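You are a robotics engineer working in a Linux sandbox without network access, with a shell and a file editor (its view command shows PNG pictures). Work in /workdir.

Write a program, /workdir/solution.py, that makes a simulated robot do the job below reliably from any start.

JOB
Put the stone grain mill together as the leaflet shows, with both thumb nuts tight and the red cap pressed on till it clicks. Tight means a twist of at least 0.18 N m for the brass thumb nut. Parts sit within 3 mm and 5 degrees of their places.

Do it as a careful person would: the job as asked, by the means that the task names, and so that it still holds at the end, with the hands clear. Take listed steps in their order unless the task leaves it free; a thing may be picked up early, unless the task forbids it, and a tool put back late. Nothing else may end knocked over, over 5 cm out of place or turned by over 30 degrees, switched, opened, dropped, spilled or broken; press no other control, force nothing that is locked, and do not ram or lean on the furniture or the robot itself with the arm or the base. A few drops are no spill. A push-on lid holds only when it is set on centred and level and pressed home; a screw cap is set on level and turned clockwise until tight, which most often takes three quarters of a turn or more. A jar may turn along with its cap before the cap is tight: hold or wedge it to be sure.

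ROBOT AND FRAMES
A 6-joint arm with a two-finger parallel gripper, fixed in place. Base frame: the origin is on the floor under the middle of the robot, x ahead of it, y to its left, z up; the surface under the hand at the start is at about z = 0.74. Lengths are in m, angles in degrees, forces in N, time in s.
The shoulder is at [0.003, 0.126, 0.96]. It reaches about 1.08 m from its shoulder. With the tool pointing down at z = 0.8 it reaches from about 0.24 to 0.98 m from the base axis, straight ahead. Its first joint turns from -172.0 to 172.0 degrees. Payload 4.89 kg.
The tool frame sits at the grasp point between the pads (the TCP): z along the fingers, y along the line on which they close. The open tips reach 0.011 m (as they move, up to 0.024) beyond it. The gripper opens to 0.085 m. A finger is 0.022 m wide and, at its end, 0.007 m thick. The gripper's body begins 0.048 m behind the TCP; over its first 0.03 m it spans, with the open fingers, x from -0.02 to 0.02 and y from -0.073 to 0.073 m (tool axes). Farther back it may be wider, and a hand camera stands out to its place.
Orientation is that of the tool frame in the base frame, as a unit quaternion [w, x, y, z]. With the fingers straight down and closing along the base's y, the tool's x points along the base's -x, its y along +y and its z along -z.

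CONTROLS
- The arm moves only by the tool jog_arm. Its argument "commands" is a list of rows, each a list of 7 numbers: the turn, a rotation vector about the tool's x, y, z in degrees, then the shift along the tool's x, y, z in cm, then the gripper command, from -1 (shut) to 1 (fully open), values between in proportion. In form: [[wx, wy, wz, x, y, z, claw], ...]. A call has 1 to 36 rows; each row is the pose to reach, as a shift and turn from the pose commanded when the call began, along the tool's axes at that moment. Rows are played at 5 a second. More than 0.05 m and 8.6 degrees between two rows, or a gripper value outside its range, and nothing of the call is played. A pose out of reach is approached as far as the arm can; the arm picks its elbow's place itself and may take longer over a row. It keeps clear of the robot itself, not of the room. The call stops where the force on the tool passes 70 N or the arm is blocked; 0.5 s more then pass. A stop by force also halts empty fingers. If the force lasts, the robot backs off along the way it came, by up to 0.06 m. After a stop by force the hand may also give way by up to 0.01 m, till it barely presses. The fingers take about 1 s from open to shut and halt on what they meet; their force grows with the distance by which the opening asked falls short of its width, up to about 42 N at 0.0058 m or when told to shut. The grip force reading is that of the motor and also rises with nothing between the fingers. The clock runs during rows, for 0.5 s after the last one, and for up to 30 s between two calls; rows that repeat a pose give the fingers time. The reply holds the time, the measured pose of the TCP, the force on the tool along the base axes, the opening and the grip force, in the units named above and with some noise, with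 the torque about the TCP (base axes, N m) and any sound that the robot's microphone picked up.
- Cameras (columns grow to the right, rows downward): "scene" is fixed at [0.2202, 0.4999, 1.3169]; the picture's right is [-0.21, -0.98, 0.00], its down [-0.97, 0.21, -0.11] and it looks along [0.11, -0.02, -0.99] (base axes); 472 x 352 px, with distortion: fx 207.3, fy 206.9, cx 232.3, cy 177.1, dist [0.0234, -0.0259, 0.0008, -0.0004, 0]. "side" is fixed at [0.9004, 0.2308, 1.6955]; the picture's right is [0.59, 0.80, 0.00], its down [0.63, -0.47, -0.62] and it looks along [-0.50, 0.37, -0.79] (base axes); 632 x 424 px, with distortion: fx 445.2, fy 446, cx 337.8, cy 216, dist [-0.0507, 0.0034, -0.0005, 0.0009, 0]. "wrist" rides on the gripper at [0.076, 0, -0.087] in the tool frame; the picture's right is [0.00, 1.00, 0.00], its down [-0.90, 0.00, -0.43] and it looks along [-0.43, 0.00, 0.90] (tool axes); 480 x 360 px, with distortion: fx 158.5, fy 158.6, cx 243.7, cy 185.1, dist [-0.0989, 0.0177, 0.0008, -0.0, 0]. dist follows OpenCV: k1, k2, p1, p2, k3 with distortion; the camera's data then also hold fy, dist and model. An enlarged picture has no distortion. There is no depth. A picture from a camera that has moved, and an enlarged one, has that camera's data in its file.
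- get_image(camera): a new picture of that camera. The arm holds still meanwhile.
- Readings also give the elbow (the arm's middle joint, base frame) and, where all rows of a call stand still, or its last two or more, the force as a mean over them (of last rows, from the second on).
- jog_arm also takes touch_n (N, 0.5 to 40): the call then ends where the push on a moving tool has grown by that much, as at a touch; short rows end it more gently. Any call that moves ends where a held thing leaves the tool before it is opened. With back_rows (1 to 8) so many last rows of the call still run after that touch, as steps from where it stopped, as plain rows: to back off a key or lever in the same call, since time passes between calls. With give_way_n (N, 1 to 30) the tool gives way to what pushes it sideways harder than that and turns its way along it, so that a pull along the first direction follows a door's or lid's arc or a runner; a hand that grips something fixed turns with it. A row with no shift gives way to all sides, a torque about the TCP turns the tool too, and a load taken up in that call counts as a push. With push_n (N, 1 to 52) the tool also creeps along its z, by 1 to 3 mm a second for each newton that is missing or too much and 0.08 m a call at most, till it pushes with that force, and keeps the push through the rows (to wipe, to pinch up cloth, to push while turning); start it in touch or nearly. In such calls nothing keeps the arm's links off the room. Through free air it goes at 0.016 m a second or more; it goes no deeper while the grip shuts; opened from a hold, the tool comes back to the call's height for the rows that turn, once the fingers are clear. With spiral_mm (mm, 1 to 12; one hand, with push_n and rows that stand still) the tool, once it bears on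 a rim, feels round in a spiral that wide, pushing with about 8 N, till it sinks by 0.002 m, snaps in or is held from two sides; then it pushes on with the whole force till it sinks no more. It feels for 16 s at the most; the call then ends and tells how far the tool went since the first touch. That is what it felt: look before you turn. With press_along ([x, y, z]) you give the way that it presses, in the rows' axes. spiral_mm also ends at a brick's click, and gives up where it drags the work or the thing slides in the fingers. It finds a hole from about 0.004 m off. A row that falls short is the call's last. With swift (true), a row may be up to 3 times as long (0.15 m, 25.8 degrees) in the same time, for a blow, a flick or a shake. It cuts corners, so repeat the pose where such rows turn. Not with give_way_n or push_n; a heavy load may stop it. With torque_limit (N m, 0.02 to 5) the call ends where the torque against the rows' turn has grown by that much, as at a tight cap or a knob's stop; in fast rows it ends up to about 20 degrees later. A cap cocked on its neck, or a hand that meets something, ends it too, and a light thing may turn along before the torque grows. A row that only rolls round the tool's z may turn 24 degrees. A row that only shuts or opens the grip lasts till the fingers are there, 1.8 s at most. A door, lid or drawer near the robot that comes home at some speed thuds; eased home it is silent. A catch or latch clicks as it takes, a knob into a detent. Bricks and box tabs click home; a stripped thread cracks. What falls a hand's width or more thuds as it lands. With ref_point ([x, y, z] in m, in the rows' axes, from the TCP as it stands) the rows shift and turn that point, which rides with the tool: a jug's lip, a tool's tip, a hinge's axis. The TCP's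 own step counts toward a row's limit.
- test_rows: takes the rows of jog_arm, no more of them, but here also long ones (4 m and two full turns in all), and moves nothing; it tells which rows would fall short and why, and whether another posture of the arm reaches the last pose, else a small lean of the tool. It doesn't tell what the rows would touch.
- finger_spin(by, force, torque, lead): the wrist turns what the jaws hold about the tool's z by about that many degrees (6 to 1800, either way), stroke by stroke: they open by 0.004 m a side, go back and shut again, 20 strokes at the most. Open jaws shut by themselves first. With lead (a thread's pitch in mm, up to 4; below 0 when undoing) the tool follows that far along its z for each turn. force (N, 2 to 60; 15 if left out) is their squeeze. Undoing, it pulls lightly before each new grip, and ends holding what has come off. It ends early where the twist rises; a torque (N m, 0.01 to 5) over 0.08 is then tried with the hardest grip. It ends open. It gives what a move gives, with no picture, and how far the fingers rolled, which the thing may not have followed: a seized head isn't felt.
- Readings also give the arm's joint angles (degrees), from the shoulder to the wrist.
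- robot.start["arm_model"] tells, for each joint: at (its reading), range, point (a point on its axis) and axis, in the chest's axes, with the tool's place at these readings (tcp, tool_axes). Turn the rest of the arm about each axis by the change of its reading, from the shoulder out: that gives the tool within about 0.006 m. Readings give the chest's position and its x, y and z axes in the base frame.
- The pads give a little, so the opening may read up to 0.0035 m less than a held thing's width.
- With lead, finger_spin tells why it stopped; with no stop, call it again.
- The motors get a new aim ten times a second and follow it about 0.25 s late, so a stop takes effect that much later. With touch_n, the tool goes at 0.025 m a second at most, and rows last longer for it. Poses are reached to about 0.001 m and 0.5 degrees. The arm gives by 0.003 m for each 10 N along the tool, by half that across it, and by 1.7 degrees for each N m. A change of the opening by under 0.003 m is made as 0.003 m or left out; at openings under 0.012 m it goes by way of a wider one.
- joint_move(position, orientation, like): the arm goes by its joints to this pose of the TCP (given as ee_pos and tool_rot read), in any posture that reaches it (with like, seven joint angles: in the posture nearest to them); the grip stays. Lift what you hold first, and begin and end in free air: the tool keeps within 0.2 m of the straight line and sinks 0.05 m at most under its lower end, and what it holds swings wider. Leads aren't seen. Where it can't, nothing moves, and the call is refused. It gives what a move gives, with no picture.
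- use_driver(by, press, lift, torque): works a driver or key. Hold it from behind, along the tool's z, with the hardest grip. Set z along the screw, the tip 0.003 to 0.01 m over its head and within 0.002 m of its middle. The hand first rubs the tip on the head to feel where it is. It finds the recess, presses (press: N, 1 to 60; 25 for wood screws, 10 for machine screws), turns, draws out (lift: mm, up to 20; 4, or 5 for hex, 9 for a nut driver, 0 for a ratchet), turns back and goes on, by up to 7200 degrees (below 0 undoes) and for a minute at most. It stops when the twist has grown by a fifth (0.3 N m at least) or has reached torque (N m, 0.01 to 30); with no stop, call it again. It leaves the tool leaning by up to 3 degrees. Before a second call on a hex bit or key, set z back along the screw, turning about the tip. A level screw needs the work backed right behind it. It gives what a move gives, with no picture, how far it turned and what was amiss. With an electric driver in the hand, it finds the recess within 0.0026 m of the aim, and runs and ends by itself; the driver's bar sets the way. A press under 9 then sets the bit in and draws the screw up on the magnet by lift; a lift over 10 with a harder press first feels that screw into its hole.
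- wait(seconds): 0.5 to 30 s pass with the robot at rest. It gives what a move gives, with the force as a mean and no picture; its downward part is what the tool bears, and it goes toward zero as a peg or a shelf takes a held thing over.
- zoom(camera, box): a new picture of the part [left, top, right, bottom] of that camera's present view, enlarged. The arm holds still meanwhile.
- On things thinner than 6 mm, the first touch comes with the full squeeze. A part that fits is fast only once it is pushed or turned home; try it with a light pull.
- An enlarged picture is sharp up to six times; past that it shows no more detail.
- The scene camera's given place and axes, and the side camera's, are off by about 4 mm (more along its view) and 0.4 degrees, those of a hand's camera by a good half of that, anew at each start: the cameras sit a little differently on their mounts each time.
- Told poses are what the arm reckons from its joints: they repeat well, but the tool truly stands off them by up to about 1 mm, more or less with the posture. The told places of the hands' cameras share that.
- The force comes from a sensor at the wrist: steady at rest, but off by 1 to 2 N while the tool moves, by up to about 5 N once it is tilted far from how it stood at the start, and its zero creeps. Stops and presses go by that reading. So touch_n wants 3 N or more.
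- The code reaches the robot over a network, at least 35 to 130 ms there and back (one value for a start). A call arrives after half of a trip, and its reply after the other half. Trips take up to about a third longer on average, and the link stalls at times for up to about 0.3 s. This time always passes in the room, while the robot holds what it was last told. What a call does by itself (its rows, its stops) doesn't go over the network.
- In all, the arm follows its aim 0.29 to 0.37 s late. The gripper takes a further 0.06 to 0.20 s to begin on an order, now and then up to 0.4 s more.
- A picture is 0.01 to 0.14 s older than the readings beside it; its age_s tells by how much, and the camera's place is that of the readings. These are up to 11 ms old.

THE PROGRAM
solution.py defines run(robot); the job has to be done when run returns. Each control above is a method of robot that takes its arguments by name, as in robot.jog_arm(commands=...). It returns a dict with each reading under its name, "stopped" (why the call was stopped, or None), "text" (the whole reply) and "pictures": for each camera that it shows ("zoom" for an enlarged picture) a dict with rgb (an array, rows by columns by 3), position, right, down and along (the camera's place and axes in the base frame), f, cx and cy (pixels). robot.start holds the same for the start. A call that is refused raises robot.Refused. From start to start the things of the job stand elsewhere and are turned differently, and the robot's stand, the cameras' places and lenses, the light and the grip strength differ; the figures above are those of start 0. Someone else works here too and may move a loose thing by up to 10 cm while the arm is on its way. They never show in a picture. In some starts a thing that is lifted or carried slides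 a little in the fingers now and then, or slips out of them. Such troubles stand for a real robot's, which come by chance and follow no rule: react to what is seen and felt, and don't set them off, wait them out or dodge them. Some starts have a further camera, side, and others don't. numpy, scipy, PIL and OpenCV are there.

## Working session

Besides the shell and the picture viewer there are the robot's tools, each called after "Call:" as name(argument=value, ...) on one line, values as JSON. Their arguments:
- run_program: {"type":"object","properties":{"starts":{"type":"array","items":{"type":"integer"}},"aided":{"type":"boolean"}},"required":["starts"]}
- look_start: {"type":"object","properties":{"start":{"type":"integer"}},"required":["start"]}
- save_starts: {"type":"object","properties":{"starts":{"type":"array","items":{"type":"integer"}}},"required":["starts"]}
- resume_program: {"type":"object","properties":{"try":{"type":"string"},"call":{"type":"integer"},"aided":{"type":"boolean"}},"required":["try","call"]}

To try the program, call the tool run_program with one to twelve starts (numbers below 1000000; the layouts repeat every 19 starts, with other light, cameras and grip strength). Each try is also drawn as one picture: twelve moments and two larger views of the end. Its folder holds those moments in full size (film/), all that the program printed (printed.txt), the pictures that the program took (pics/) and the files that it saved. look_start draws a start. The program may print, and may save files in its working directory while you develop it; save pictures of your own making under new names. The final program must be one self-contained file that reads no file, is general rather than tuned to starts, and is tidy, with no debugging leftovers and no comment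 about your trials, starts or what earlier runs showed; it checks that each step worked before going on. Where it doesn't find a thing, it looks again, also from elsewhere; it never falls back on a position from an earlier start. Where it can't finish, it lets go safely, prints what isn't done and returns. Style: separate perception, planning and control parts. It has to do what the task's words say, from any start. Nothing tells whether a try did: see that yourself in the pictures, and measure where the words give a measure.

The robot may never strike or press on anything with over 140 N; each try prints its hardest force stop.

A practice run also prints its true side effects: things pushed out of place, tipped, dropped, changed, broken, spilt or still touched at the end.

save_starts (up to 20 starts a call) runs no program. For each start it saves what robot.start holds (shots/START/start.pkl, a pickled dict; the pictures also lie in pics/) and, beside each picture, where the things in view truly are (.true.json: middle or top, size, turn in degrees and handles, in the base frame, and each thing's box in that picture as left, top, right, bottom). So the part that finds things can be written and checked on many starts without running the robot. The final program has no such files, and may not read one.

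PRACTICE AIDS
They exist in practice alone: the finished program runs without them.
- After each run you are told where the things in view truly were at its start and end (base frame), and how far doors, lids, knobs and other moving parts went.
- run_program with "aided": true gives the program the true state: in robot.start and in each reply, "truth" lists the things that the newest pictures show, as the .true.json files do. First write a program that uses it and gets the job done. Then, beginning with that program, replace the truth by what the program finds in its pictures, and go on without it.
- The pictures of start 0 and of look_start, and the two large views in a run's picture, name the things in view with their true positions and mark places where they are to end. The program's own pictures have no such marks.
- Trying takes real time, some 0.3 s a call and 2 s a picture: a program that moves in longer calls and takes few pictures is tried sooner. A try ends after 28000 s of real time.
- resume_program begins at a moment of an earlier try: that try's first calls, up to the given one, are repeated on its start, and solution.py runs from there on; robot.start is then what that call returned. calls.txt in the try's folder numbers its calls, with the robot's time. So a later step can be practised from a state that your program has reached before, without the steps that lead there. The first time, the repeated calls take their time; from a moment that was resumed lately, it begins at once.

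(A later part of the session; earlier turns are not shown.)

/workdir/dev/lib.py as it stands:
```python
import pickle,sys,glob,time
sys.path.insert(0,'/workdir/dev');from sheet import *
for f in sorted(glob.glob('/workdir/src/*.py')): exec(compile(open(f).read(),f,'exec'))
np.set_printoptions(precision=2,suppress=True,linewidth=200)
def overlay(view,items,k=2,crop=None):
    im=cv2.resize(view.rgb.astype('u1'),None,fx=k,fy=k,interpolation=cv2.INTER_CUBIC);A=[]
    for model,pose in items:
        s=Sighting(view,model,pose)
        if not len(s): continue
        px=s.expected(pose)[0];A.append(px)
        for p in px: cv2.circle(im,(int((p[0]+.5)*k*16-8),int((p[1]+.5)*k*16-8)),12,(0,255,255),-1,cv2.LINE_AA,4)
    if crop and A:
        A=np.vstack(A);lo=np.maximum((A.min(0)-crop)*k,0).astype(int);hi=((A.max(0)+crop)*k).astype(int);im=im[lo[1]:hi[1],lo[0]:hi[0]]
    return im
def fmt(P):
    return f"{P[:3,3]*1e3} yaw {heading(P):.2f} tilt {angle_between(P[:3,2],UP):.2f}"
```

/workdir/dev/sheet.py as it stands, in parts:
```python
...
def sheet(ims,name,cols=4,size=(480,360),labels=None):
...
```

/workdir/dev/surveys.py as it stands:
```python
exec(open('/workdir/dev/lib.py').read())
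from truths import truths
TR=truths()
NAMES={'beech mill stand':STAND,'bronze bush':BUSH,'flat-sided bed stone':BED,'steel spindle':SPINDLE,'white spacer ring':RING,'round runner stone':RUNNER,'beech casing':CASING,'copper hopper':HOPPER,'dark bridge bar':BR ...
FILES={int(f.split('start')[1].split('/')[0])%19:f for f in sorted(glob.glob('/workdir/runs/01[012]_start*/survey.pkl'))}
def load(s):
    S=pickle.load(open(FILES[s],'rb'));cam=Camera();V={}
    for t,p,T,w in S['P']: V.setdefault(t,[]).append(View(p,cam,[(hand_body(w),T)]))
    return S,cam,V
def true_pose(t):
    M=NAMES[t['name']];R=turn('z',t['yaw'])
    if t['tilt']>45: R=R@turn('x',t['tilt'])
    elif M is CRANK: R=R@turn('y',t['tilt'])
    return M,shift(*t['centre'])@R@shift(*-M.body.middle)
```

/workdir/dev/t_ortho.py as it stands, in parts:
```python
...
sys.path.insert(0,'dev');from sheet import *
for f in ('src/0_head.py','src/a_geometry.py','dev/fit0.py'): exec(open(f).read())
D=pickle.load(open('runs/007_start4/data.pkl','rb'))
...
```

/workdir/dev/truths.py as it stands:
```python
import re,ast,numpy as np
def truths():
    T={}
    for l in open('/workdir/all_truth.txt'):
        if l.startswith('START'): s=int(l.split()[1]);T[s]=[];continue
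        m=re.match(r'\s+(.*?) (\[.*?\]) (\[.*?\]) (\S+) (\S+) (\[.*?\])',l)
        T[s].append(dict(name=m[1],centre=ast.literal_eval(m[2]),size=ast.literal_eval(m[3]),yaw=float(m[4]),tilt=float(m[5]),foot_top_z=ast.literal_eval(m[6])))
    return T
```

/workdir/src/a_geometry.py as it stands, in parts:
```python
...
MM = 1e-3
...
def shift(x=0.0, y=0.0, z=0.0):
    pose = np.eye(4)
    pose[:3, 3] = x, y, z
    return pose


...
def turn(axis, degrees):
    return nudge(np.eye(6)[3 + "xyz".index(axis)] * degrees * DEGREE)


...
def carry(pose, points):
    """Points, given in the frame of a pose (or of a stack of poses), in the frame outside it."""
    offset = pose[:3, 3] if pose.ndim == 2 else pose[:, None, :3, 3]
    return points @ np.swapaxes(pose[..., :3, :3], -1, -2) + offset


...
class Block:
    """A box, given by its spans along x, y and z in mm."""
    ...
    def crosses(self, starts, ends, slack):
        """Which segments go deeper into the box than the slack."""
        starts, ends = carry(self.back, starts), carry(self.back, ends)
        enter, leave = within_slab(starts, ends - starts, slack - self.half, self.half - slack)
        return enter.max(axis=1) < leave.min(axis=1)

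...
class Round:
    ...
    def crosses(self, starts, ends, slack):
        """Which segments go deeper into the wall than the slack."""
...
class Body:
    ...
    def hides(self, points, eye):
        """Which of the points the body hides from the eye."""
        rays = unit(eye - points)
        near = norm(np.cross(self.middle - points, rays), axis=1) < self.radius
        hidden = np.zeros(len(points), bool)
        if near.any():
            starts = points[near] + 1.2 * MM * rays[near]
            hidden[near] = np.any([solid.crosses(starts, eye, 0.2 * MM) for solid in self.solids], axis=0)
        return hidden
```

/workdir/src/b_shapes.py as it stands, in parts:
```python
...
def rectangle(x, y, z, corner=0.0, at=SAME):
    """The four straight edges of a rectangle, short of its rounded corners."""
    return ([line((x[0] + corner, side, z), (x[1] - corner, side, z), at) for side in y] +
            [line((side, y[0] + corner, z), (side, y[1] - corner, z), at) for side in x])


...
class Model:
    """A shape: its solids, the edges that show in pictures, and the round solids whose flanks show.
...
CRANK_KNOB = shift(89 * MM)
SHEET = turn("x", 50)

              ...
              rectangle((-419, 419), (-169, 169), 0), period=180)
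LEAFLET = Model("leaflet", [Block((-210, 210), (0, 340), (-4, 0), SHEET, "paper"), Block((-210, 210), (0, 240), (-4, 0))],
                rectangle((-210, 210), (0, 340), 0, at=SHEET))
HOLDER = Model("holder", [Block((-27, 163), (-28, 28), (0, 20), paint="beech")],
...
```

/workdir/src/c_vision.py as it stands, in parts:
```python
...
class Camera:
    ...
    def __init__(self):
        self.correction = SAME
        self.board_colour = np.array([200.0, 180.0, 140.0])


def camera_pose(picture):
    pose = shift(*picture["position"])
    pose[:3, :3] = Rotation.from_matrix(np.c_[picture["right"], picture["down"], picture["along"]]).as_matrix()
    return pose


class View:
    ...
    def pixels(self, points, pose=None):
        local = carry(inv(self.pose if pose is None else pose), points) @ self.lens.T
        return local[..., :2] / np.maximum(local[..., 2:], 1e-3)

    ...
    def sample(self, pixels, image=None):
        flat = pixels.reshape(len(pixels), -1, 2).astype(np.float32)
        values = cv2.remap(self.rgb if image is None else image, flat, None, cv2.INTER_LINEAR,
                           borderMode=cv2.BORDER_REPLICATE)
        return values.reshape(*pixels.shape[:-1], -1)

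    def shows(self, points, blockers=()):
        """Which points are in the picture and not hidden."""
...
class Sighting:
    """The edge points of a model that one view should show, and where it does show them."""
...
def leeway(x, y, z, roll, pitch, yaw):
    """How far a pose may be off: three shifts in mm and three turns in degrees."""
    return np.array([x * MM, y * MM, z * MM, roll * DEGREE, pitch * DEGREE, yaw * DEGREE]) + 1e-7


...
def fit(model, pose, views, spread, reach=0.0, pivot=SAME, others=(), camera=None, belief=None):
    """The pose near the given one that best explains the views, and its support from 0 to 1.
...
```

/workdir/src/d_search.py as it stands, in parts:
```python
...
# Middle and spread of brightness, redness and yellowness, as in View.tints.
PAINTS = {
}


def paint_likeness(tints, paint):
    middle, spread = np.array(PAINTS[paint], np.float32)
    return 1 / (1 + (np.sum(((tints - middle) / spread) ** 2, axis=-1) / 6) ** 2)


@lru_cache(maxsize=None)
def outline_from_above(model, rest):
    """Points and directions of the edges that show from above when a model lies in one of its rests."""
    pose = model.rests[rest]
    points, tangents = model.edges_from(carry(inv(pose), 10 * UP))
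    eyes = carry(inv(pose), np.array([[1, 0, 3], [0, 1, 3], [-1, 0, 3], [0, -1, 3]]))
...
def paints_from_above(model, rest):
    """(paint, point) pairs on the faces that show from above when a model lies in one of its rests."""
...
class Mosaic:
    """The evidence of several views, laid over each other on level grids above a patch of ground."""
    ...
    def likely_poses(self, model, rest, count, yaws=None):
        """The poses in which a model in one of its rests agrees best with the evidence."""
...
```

```bash
cd /workdir && python3 - <<'EOF'
import re
p='src/a_geometry.py';s=open(p).read()
s=s.replace('''            starts = points[near] + 1.2 * MM * rays[near]
            hidden[near] = np.any([solid.crosses(starts, eye, 0.2 * MM) for solid in self.solids], axis=0)''','''            starts, ends = points[near] + 1.2 * MM * rays[near], eye - 25 * MM * rays[near]
            hidden[near] = np.any([solid.crosses(starts, ends, 0.2 * MM) for solid in self.solids], axis=0)''')
open(p,'w').write(s)
EOF
python3 dev/t_paint.py 2>&1 | head -60
```

```text
0 stand err [-0.87  0.2  -0.28] sup 0.72 cam [ 1.74  0.27  0.52 -0.24  0.01  0.28] board z 752.3 [170.22 143.85 107.84]
1 stand err [ 1.43 -0.63 -0.41] sup 0.72 cam [-1.    0.18 -2.06  0.11 -0.06 -0.12] board z 752.4 [178.52 148.   111.55]
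2 stand err [ 0.49  1.39 -0.91] sup 0.69 cam [ 1.4  -0.14 -3.53 -0.08  0.25  0.03] board z 752.0 [147.11 128.31  98.14]
3 stand err [-0.45  0.68 -0.04] sup 0.69 cam [-0.02  0.49  1.39 -0.09  0.21 -0.26] board z 752.2 [155.48 127.54  96.38]
4 stand err [ 1.29 -0.52 -0.03] sup 0.73 cam [-2.45  0.87 -0.19  0.13  0.01  0.04] board z 752.1 [166.12 137.88 102.36]
5 stand err [-0.26 -0.65 -0.07] sup 0.70 cam [-1.67  1.86  5.38  0.1  -0.06  0.13] board z 752.6 [160.58 139.54 106.7 ]
6 stand err [-0.29 -0.89 -0.91] sup 0.67 cam [ 0.7   1.4   0.18 -0.21  0.1  -0.05] board z 751.8 [191.33 165.06 125.92]
7 stand err [ 1.18 -0.16 -0.78] sup 0.69 cam [ 1.68 -2.92 -2.06  0.01  0.01  0.03] board z 751.4 [162.18 139.96 107.48]
8 stand err [-0.26 -0.42 -0.43] sup 0.71 cam [-1.69  0.27  4.51 -0.03  0.02  0.36] board z 751.5 [166.25 135.38  99.25]
9 stand err [0.16 0.29 0.3 ] sup 0.72 cam [-0.58 -2.1   4.55 -0.34 -0.04  0.07] board z 752.7 [170.26 144.95 111.88]
10 stand err [ 0.12  0.62 -0.47] sup 0.70 cam [-0.22 -0.55  1.34 -0.38  0.05  0.11] board z 752.2 [160.12 137.81 103.03]
11 stand err [-0.6  -0.15 -0.87] sup 0.72 cam [-1.57 -1.02  2.56  0.06  0.23  0.04] board z 751.1 [158.69 128.4   99.08]
12 stand err [-1.16  0.27 -0.78] sup 0.69 cam [ 3.26  0.42  1.48  0.09 -0.11  0.35] board z 751.9 [176.77 148.23 115.36]
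13 stand err [-0.01  0.37 -0.88] sup 0.69 cam [ 1.45 -3.28  1.12 -0.02 -0.03 -0.05] board z 751.4 [156.28 124.74  92.54]
14 stand err [ 0.26 -0.98 -0.38] sup 0.68 cam [ 2.61 -1.6  -1.79 -0.16  0.18  0.06] board z 752.8 [144.56 122.82  89.5 ]
15 stand err [-0.66  0.23 -0.95] sup 0.72 cam [ 1.54 -1.07 -5.02  0.08  0.19  0.16] board z 750.8 [138.49 110.86  78.7 ]
16 stand err [ 0.6  -0.07 -0.38] sup 0.69 cam [ 0.04  2.02  3.37 -0.17 -0.33  0.15] board z 752.1 [162.07 129.56  97.16]
17 stand err [ 0.77 -0.71 -0.66] sup 0.72 cam [-0.83  0.33  0.59 -0.03  0.02 -0.15] board z 751.4 [169.17 141.09 107.24]
18 stand err [ 0.82  0.42 -0.11] sup 0.71 cam [ 0.83  1.42  3.05 -0.03  0.08  0.16] board z 752.3 [168.66 144.55 109.23]
('beech', 'casing') 1509 med [-0.19  0.11  0.13] lo [-0.46  0.04  0.05] hi [0.02 0.18 0.21]
('beech', 'crank') 1013 med [-0.18  0.12  0.17] lo [-0.52  0.04  0.06] hi [0.04 0.22 0.28]
('beech', 'flour catcher') 1597 med [-0.44  0.16  0.14] lo [-0.87  0.1   0.02] hi [-0.17  0.24  0.25]
('beech', 'stand') 1648 med [-0.16  0.11  0.15] lo [-0.81  0.03  0.04] hi [0.09 0.21 0.3 ]
('black', 'crank') 1733 med [-0.87 -0.06 -0.19] lo [-1.12 -0.13 -0.26] hi [-0.49  0.07  0.05]
('black', 'sleeve') 2739 med [-0.88 -0.07 -0.16] lo [-1.24 -0.13 -0.26] hi [-0.33  0.01 -0.05]
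('board', 'board') 1559 med [-0.05 -0.02 -0.02] lo [-1.04 -0.08 -0.08] hi [0.23 0.29 0.22]
('brass', 'flour catcher') 1355 med [-0.48  0.14  0.46] lo [-0.8   0.02  0.1 ] hi [-0.06  0.26  0.64]
('brass', 'thumb nut') 2580 med [-0.38  0.11  0.51] lo [-0.84 -0.04  0.22] hi [0.2  0.22 0.63]
('bronze', 'bronze bush') 3253 med [-0.51  0.21  0.31] lo [-1.45  0.08  0.03] hi [-0.07  0.33  0.44]
('copper', 'hopper') 2054 med [-0.88  0.48  0.1 ] lo [-1.24  0.1  -0.03] hi [-0.34  0.69  0.27]
('red', 'red cap') 2972 med [-0.55  0.69 -0.08] lo [-0.87  0.29 -0.17] hi [-0.24  0.89 -0.  ]
('steel', 'runner stone') 1480 med [ 0.02 -0.11 -0.21] lo [-0.32 -0.17 -0.28] hi [ 0.43 -0.05 -0.17]
('steel', 'spindle') 88 med [-0.23 -0.04 -0.11] lo [-0.48 -0.09 -0.18] hi [ 0.    0.03 -0.04]
('stone', 'bed stone') 1153 med [ 0.02 -0.09 -0.17] lo [-0.25 -0.12 -0.2 ] hi [ 0.21 -0.06 -0.14]
('stone', 'runner stone') 1501 med [-0.07 -0.09 -0.18] lo [-0.42 -0.12 -0.21] hi [ 0.15 -0.05 -0.13]
('walnut', 'bridge bar') 1308 med [-0.74  0.19  0.01] lo [-1.1   0.04 -0.08] hi [-0.49  0.28  0.22]
('white', 'white ring') 924 med [ 0.28 -0.11 -0.17] lo [ 0.13 -0.14 -0.19] hi [ 0.41 -0.07 -0.12]
```

```bash
cd /workdir && cat > dev/t_l.py <<'EOF'
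exec(open('/workdir/dev/surveys.py').read())
ims=[]
for s in (7,11):
    S,cam,V=load(s)
    ims+=[v.rgb.astype('u1') for v in V['wide']+V['back']]
sheet(ims,'m1.png',cols=3,size=(560,420))
EOF
python3 dev/t_l.py
```

```text
(no output)
```

View /workdir/m1.png

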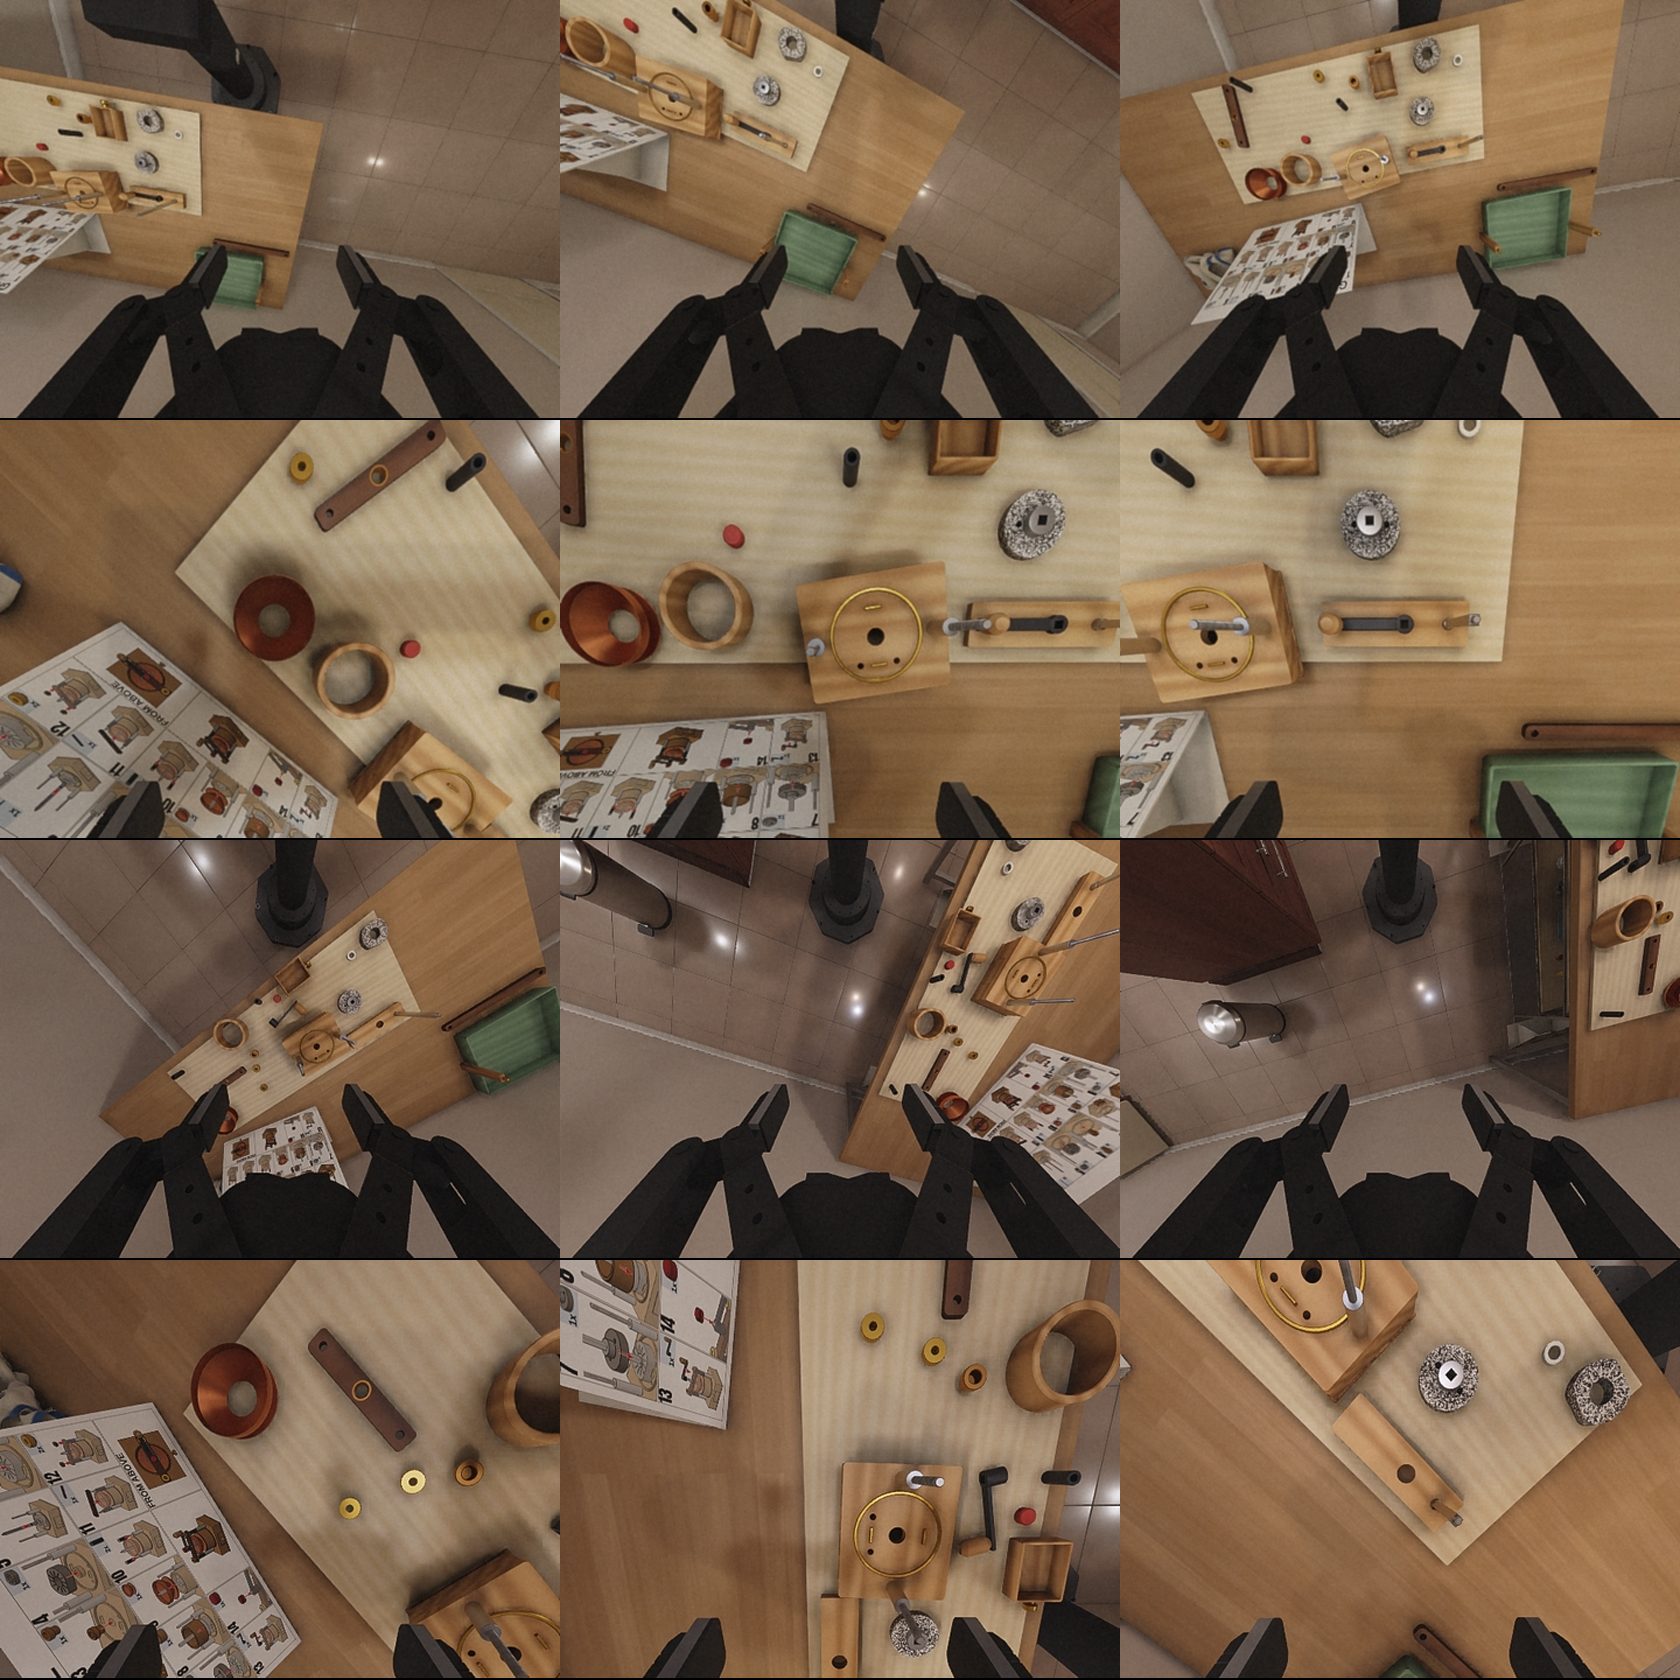

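```bash
cd /workdir && cat > dev/t_l.py <<'EOF'
exec(open('/workdir/dev/surveys.py').read())
S=pickle.load(open('shots/0/start.pkl','rb'))
ims=[S['pictures'][k]['rgb'] for k in ('side','scene')]
S,cam,V=load(0)
ims+=[v.rgb.astype('u1') for v in V['wide'][1:]]
sheet(ims,'m1.png',cols=2,size=(960,720))
print([i.shape for i in ims])
EOF
python3 dev/t_l.py
```

```text
[(424, 632, 3), (352, 472, 3), (358, 480, 3), (358, 480, 3)]
```

View /workdir/m1.png

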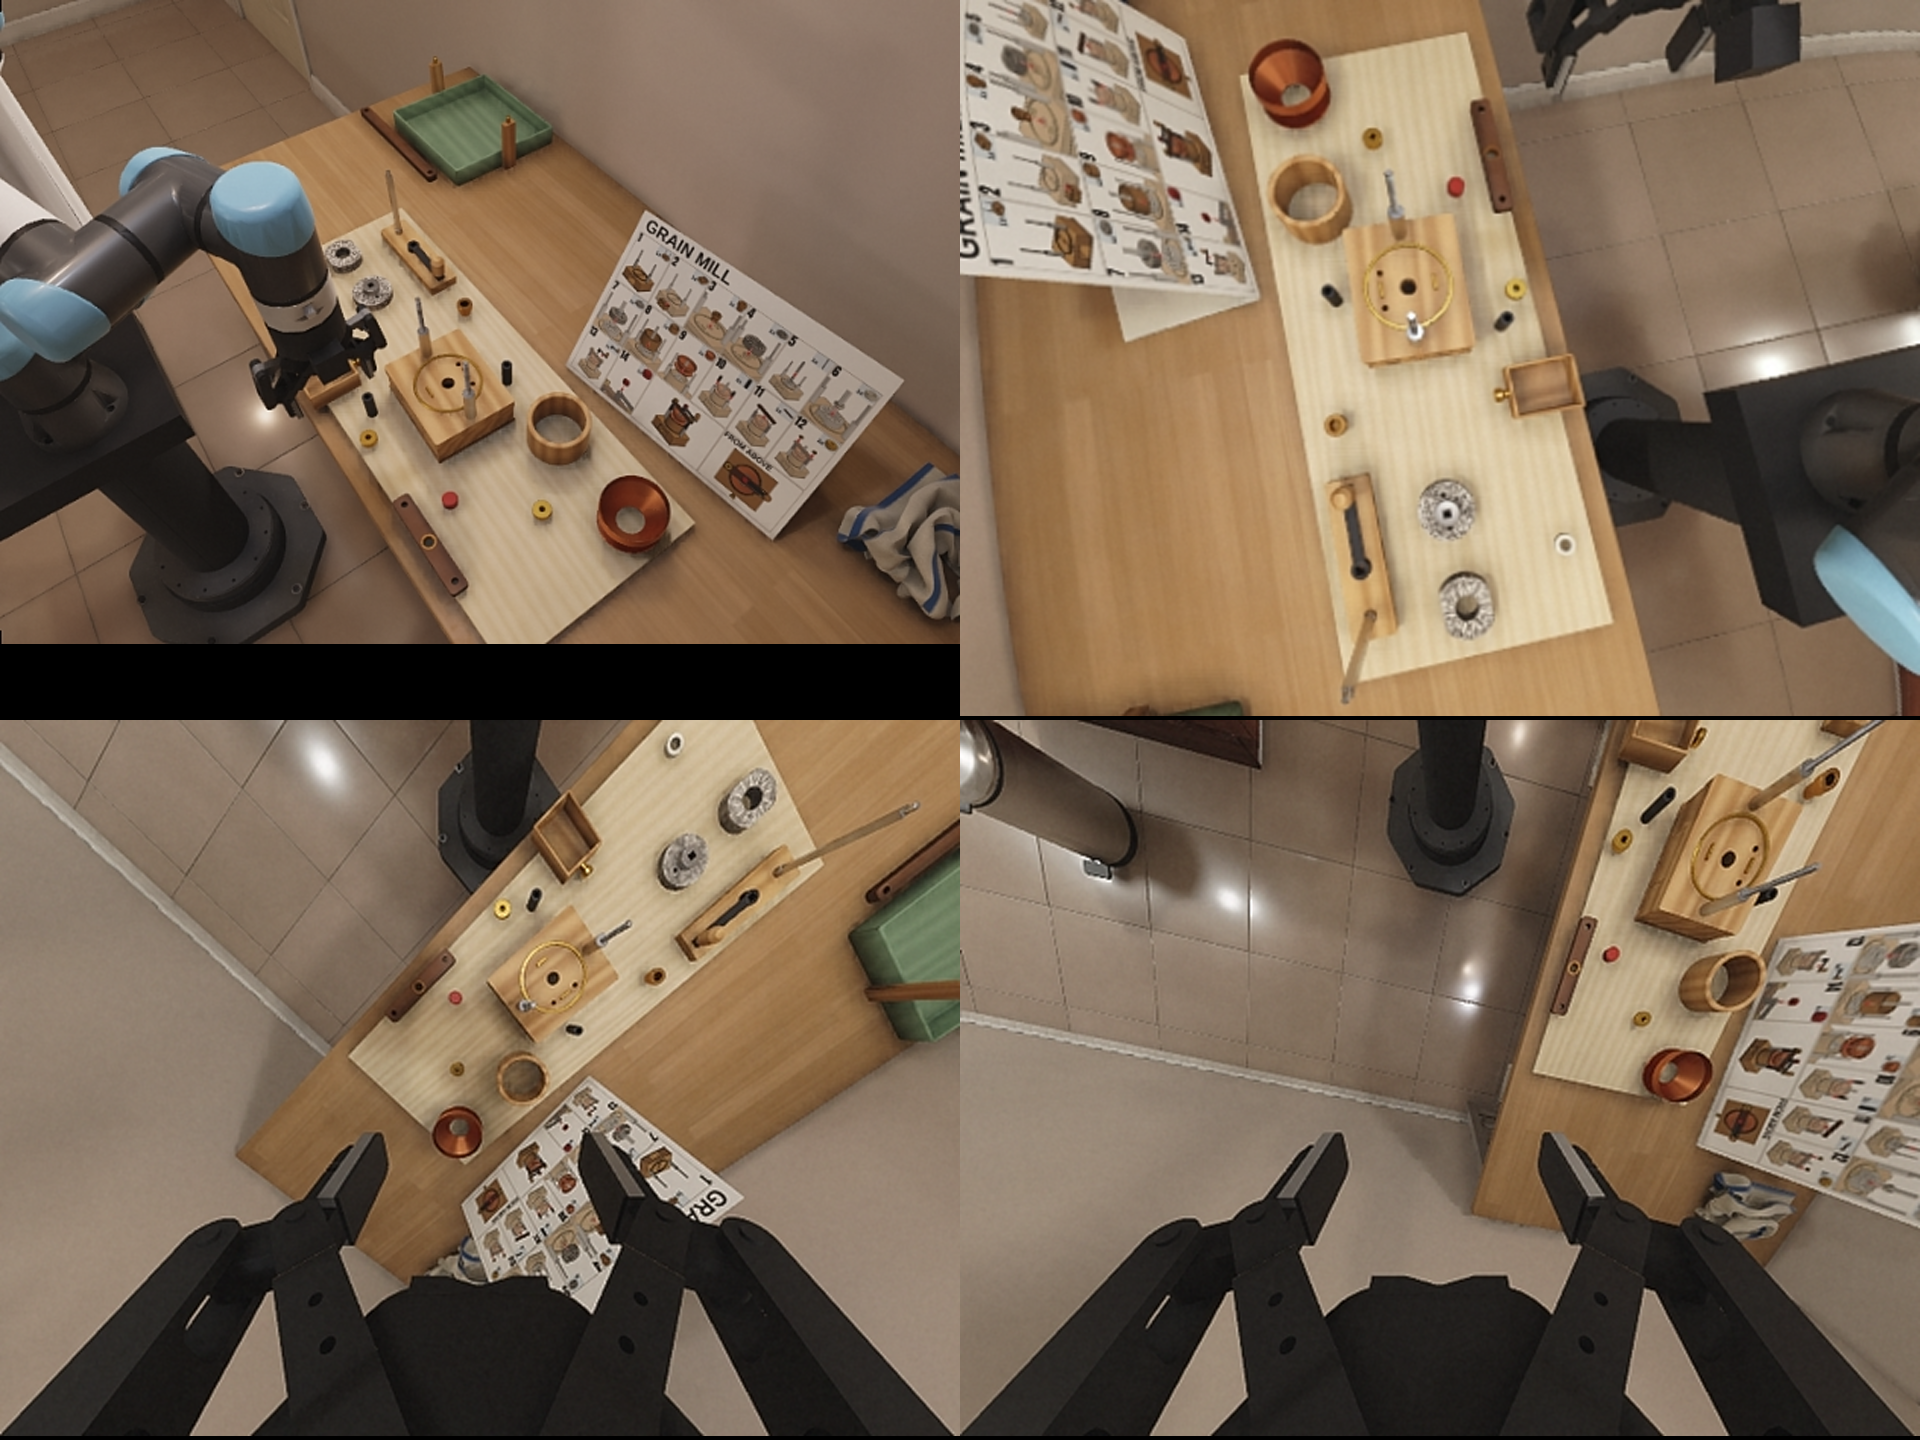

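```bash
cd /workdir && cat > dev/t_l.py <<'EOF'
exec(open('/workdir/dev/surveys.py').read())
from scipy.optimize import least_squares
S0=pickle.load(open('shots/0/start.pkl','rb'));S,cam,V=load(0)
def proj(p,X):
    L=carry(inv(camera_pose(p)),X);K=np.array([[p['f'],0,p['cx']],[0,p.get('fy',p['f']),p['cy']],[0,0,1.]])
    return cv2.projectPoints(L[None],np.zeros(3),np.zeros(3),K,np.array(p.get('dist',[0]*5),float))[0][0,0]
W=[p for t,p,T,w in S['P'] if t=='wide']
obs=[(S0['pictures']['side'],1.519,(0,0),{'TL':(645,211),'TR':(903,380),'BR':(773,539),'BL':(567,365)}),
(S0['pictures']['scene'],2.034,(960,0),{'BL':(1259,301),'BR':(1184,37),'RL':(1127,341)}),
(W[1],2,(0,720),{'BL':(588,1077),'BR':(461,1205),'TL':(744,1198)}),(W[2],2,(960,720),{'BL':(1775,938),'BR':(1697,1144)})]
def res(q):
    x,y,z,yaw,w,l,sl,d=q;P=shift(x,y,z)@turn('z',yaw);Q=P@turn('x',sl)
    C={'BL':carry(Q,np.array([-w/2,0,0])),'BR':carry(Q,np.array([w/2,0,0])),'TL':carry(Q,np.array([-w/2,l,0])),'TR':carry(Q,np.array([w/2,l,0])),'RL':carry(P,np.array([-w/2,d,0]))}
    return np.concatenate([proj(p,C[k])-((np.array(v)-o+.5)/s-.5) for p,s,o,c in obs for k,v in c.items()])
r=least_squares(res,[.55,.7,.745,0,.42,.3,50,.2],loss='soft_l1');print(np.round(r.x,4).tolist(),r.fun)
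EOF
python3 dev/t_l.py
```

```text
[0.6259, 0.7229, 0.7426, 6.5509, 0.4218, 0.2993, 59.8875, 0.1924] [-0.05 -0.18  0.21  0.33 -0.21 -0.15 -1.11 -0.11  2.01 -0.76  0.66  1.51  0.26  1.22  0.99  0.6   0.66  0.8  -0.58  0.83  2.45  2.33  0.01  2.43]
```

```bash
cd /workdir && python3 - <<'EOF'
p='src/b_shapes.py';s=open(p).read()
s=s.replace('SHEET = turn("x", 50)','SHEET = turn("x", 60)')
s=s.replace('''LEAFLET = Model("leaflet", [Block((-210, 210), (0, 340), (-4, 0), SHEET, "paper"), Block((-210, 210), (0, 240), (-4, 0))],
                rectangle((-210, 210), (0, 340), 0, at=SHEET))''','''LEAFLET = Model("leaflet", [Block((-210, 210), (0, 297), (-4, 0), SHEET, "paper"), Block((-210, 210), (0, 195), (-4, 0))],
                rectangle((-210, 210), (0, 297), 0, at=SHEET))''')
open(p,'w').write(s)
p='src/d_search.py';s=open(p).read()
s=s.replace('''PAINTS = {
}''','''PAINTS = {
    "beech": ((-0.2, 0.12, 0.15), (0.25, 0.055, 0.08)),
    "black": ((-0.88, -0.06, -0.17), (0.25, 0.06, 0.08)),
    "board": ((0.0, 0.0, 0.0), (0.25, 0.05, 0.06)),
    "brass": ((-0.4, 0.12, 0.49), (0.35, 0.09, 0.13)),
    "bronze": ((-0.5, 0.2, 0.31), (0.35, 0.07, 0.11)),
    "copper": ((-0.85, 0.46, 0.1), (0.3, 0.16, 0.1)),
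    "paper": ((-0.15, -0.01, -0.19), (0.3, 0.06, 0.06)),
    "red": ((-0.55, 0.69, -0.08), (0.25, 0.16, 0.07)),
    "steel": ((0.0, -0.1, -0.19), (0.35, 0.06, 0.07)),
    "stone": ((-0.03, -0.09, -0.17), (0.25, 0.04, 0.045)),
    "walnut": ((-0.75, 0.19, 0.02), (0.2, 0.07, 0.08)),
    "white": ((0.28, -0.11, -0.17), (0.14, 0.04, 0.04)),
}''')
open(p,'w').write(s)
p='src/c_vision.py';s=open(p).read()
s=s.replace('np.array([200.0, 180.0, 140.0])','np.array([165.0, 140.0, 105.0])')
open(p,'w').write(s)
EOF
cat > dev/t_leaf.py <<'EOF'
exec(open('/workdir/dev/surveys.py').read())
cal=pickle.load(open('dev/cal_all.pkl','rb'));ims=[];out={}
for s in range(19):
    S,cam,V=load(s);cam.correction,cam.board_colour,B,P=cal[s];t0=time.time()
    W=V['back']+V['wide'];c=carry(B,np.array([0,.3,0]))
    m=Mosaic(W,c[:2]-[.9,.3],c[:2]+[.9,.3],B[2,3]-.01,cell=.005)
    C=[fit(LEAFLET,Q,W,leeway(10,10,2,0,0,3),reach=.01) for Q in m.likely_poses(LEAFLET,0,3,(-50,50))]
    Q,sup=max(C,key=lambda x:np.nan_to_num(x[1]));out[s]=Q
    tin=np.vstack([v.sample(v.pixels(X)[:,None],v.tints)[v.shows(X),0] for v in W for X in [carry(Q,np.array([p for _,p in paints_from_above(LEAFLET,0)]))]])
    print(s,fmt(inv(B)@Q),np.array([x[1] for x in C]),'%.1fs'%(time.time()-t0),np.percentile(tin,[20,50,80],axis=0).ravel())
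    v=max(V['back'],key=lambda v:len(Sighting(v,LEAFLET,Q)));ims.append(overlay(v,[(LEAFLET,Q)],k=1))
sheet(ims,'m1.png',cols=5,size=(380,285),labels=range(19));pickle.dump(out,open('dev/leaf_all.pkl','wb'))
EOF
python3 dev/t_leaf.py
```

```text
0 [295.28 218.7   -6.68] yaw 6.40 tilt 0.00 [0.79 0.52 0.28] 1.3s [-0.65 -0.1  -0.2  -0.06 -0.08 -0.17  0.19  0.11 -0.02]
1 [274.46 322.15  -8.43] yaw 17.04 tilt 0.00 [0.48 0.44 0.41] 1.1s [-0.16 -0.08 -0.18  0.02 -0.06 -0.16  0.1  -0.02 -0.12]
2 [171.   224.4   -6.59] yaw 2.92 tilt 0.00 [0.79 0.45 0.39] 1.2s [-0.56 -0.12 -0.19  0.04 -0.1  -0.17  0.19  0.1  -0.03]
3 [163.96 266.74  -6.51] yaw 3.13 tilt 0.00 [0.82 0.46 0.19] 1.2s [-0.73 -0.12 -0.18 -0.18 -0.11 -0.17  0.19  0.1  -0.03]
4 [273.23 235.88  -7.39] yaw -1.05 tilt 0.00 [0.79 0.44 0.58] 1.1s [-0.78 -0.1  -0.18 -0.23 -0.07 -0.13  0.15  0.18 -0.02]
5 [203.91 216.4   -8.27] yaw 2.35 tilt 0.00 [0.79 0.47 0.53] 1.0s [-0.83 -0.11 -0.2  -0.02 -0.08 -0.17  0.2   0.15 -0.03]
6 [242.28 296.59  -5.78] yaw 4.34 tilt 0.00 [0.72 0.41 0.49] 1.1s [-0.77 -0.07 -0.17 -0.3  -0.03 -0.13  0.07  0.14 -0.03]
7 [223.91 255.02  -6.89] yaw 3.85 tilt 0.00 [0.52 0.46 0.8 ] 1.1s [-0.58 -0.09 -0.18 -0.16 -0.06 -0.13  0.13  0.12 -0.  ]
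8 [143.09 223.13  -6.56] yaw -6.04 tilt 0.00 [0.85 0.33 0.47] 1.1s [-0.59 -0.12 -0.22 -0.05 -0.1  -0.17  0.23  0.1  -0.03]
9 [199.37 277.73  -6.76] yaw -7.58 tilt 0.00 [0.76 0.38 0.39] 1.1s [-0.71 -0.09 -0.17 -0.18 -0.05 -0.14  0.14  0.18  0.04]
10 [267.19 223.82  -9.14] yaw -12.68 tilt 0.00 [0.58 0.52 0.58] 1.1s [-0.83 -0.1  -0.18 -0.3  -0.08 -0.16  0.09  0.17 -0.01]
11 [262.07 233.09  -7.36] yaw -10.70 tilt 0.00 [0.81 0.37 0.6 ] 1.1s [-0.82 -0.12 -0.19 -0.27 -0.11 -0.18  0.14  0.12 -0.04]
12 [307.95 216.06  -6.31] yaw -2.41 tilt 0.00 [0.78 0.44 0.34] 1.1s [-0.71 -0.1  -0.19 -0.21 -0.06 -0.15  0.2   0.25  0.01]
13 [233.76 259.7   -5.62] yaw -12.29 tilt 0.00 [0.83 0.48 0.5 ] 1.1s [-0.63 -0.12 -0.19 -0.03 -0.1  -0.17  0.12  0.12 -0.04]
14 [145.17 258.36  -7.66] yaw -4.37 tilt 0.00 [0.76 0.63 0.41] 1.2s [-0.64 -0.09 -0.17 -0.17 -0.07 -0.15  0.11  0.14 -0.01]
15 [263.   209.01  -5.9 ] yaw -3.05 tilt 0.00 [0.56 0.48 0.82] 1.2s [-0.55 -0.12 -0.2   0.13 -0.11 -0.19  0.29  0.13 -0.04]
16 [125.78 288.79  -5.01] yaw -6.31 tilt 0.00 [0.79 0.67 0.49] 1.2s [-0.62 -0.13 -0.19 -0.14 -0.12 -0.18  0.25  0.17  0.01]
17 [168.84 218.95  -6.47] yaw 4.98 tilt 0.00 [0.81 0.47 0.45] 1.2s [-0.72 -0.12 -0.19 -0.13 -0.1  -0.17  0.17  0.09 -0.04]
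18 [273.49 228.84  -7.  ] yaw -8.15 tilt 0.00 [0.76 0.6  0.36] 1.1s [-0.69 -0.09 -0.18  0.01 -0.08 -0.17  0.12  0.09 -0.07]
```

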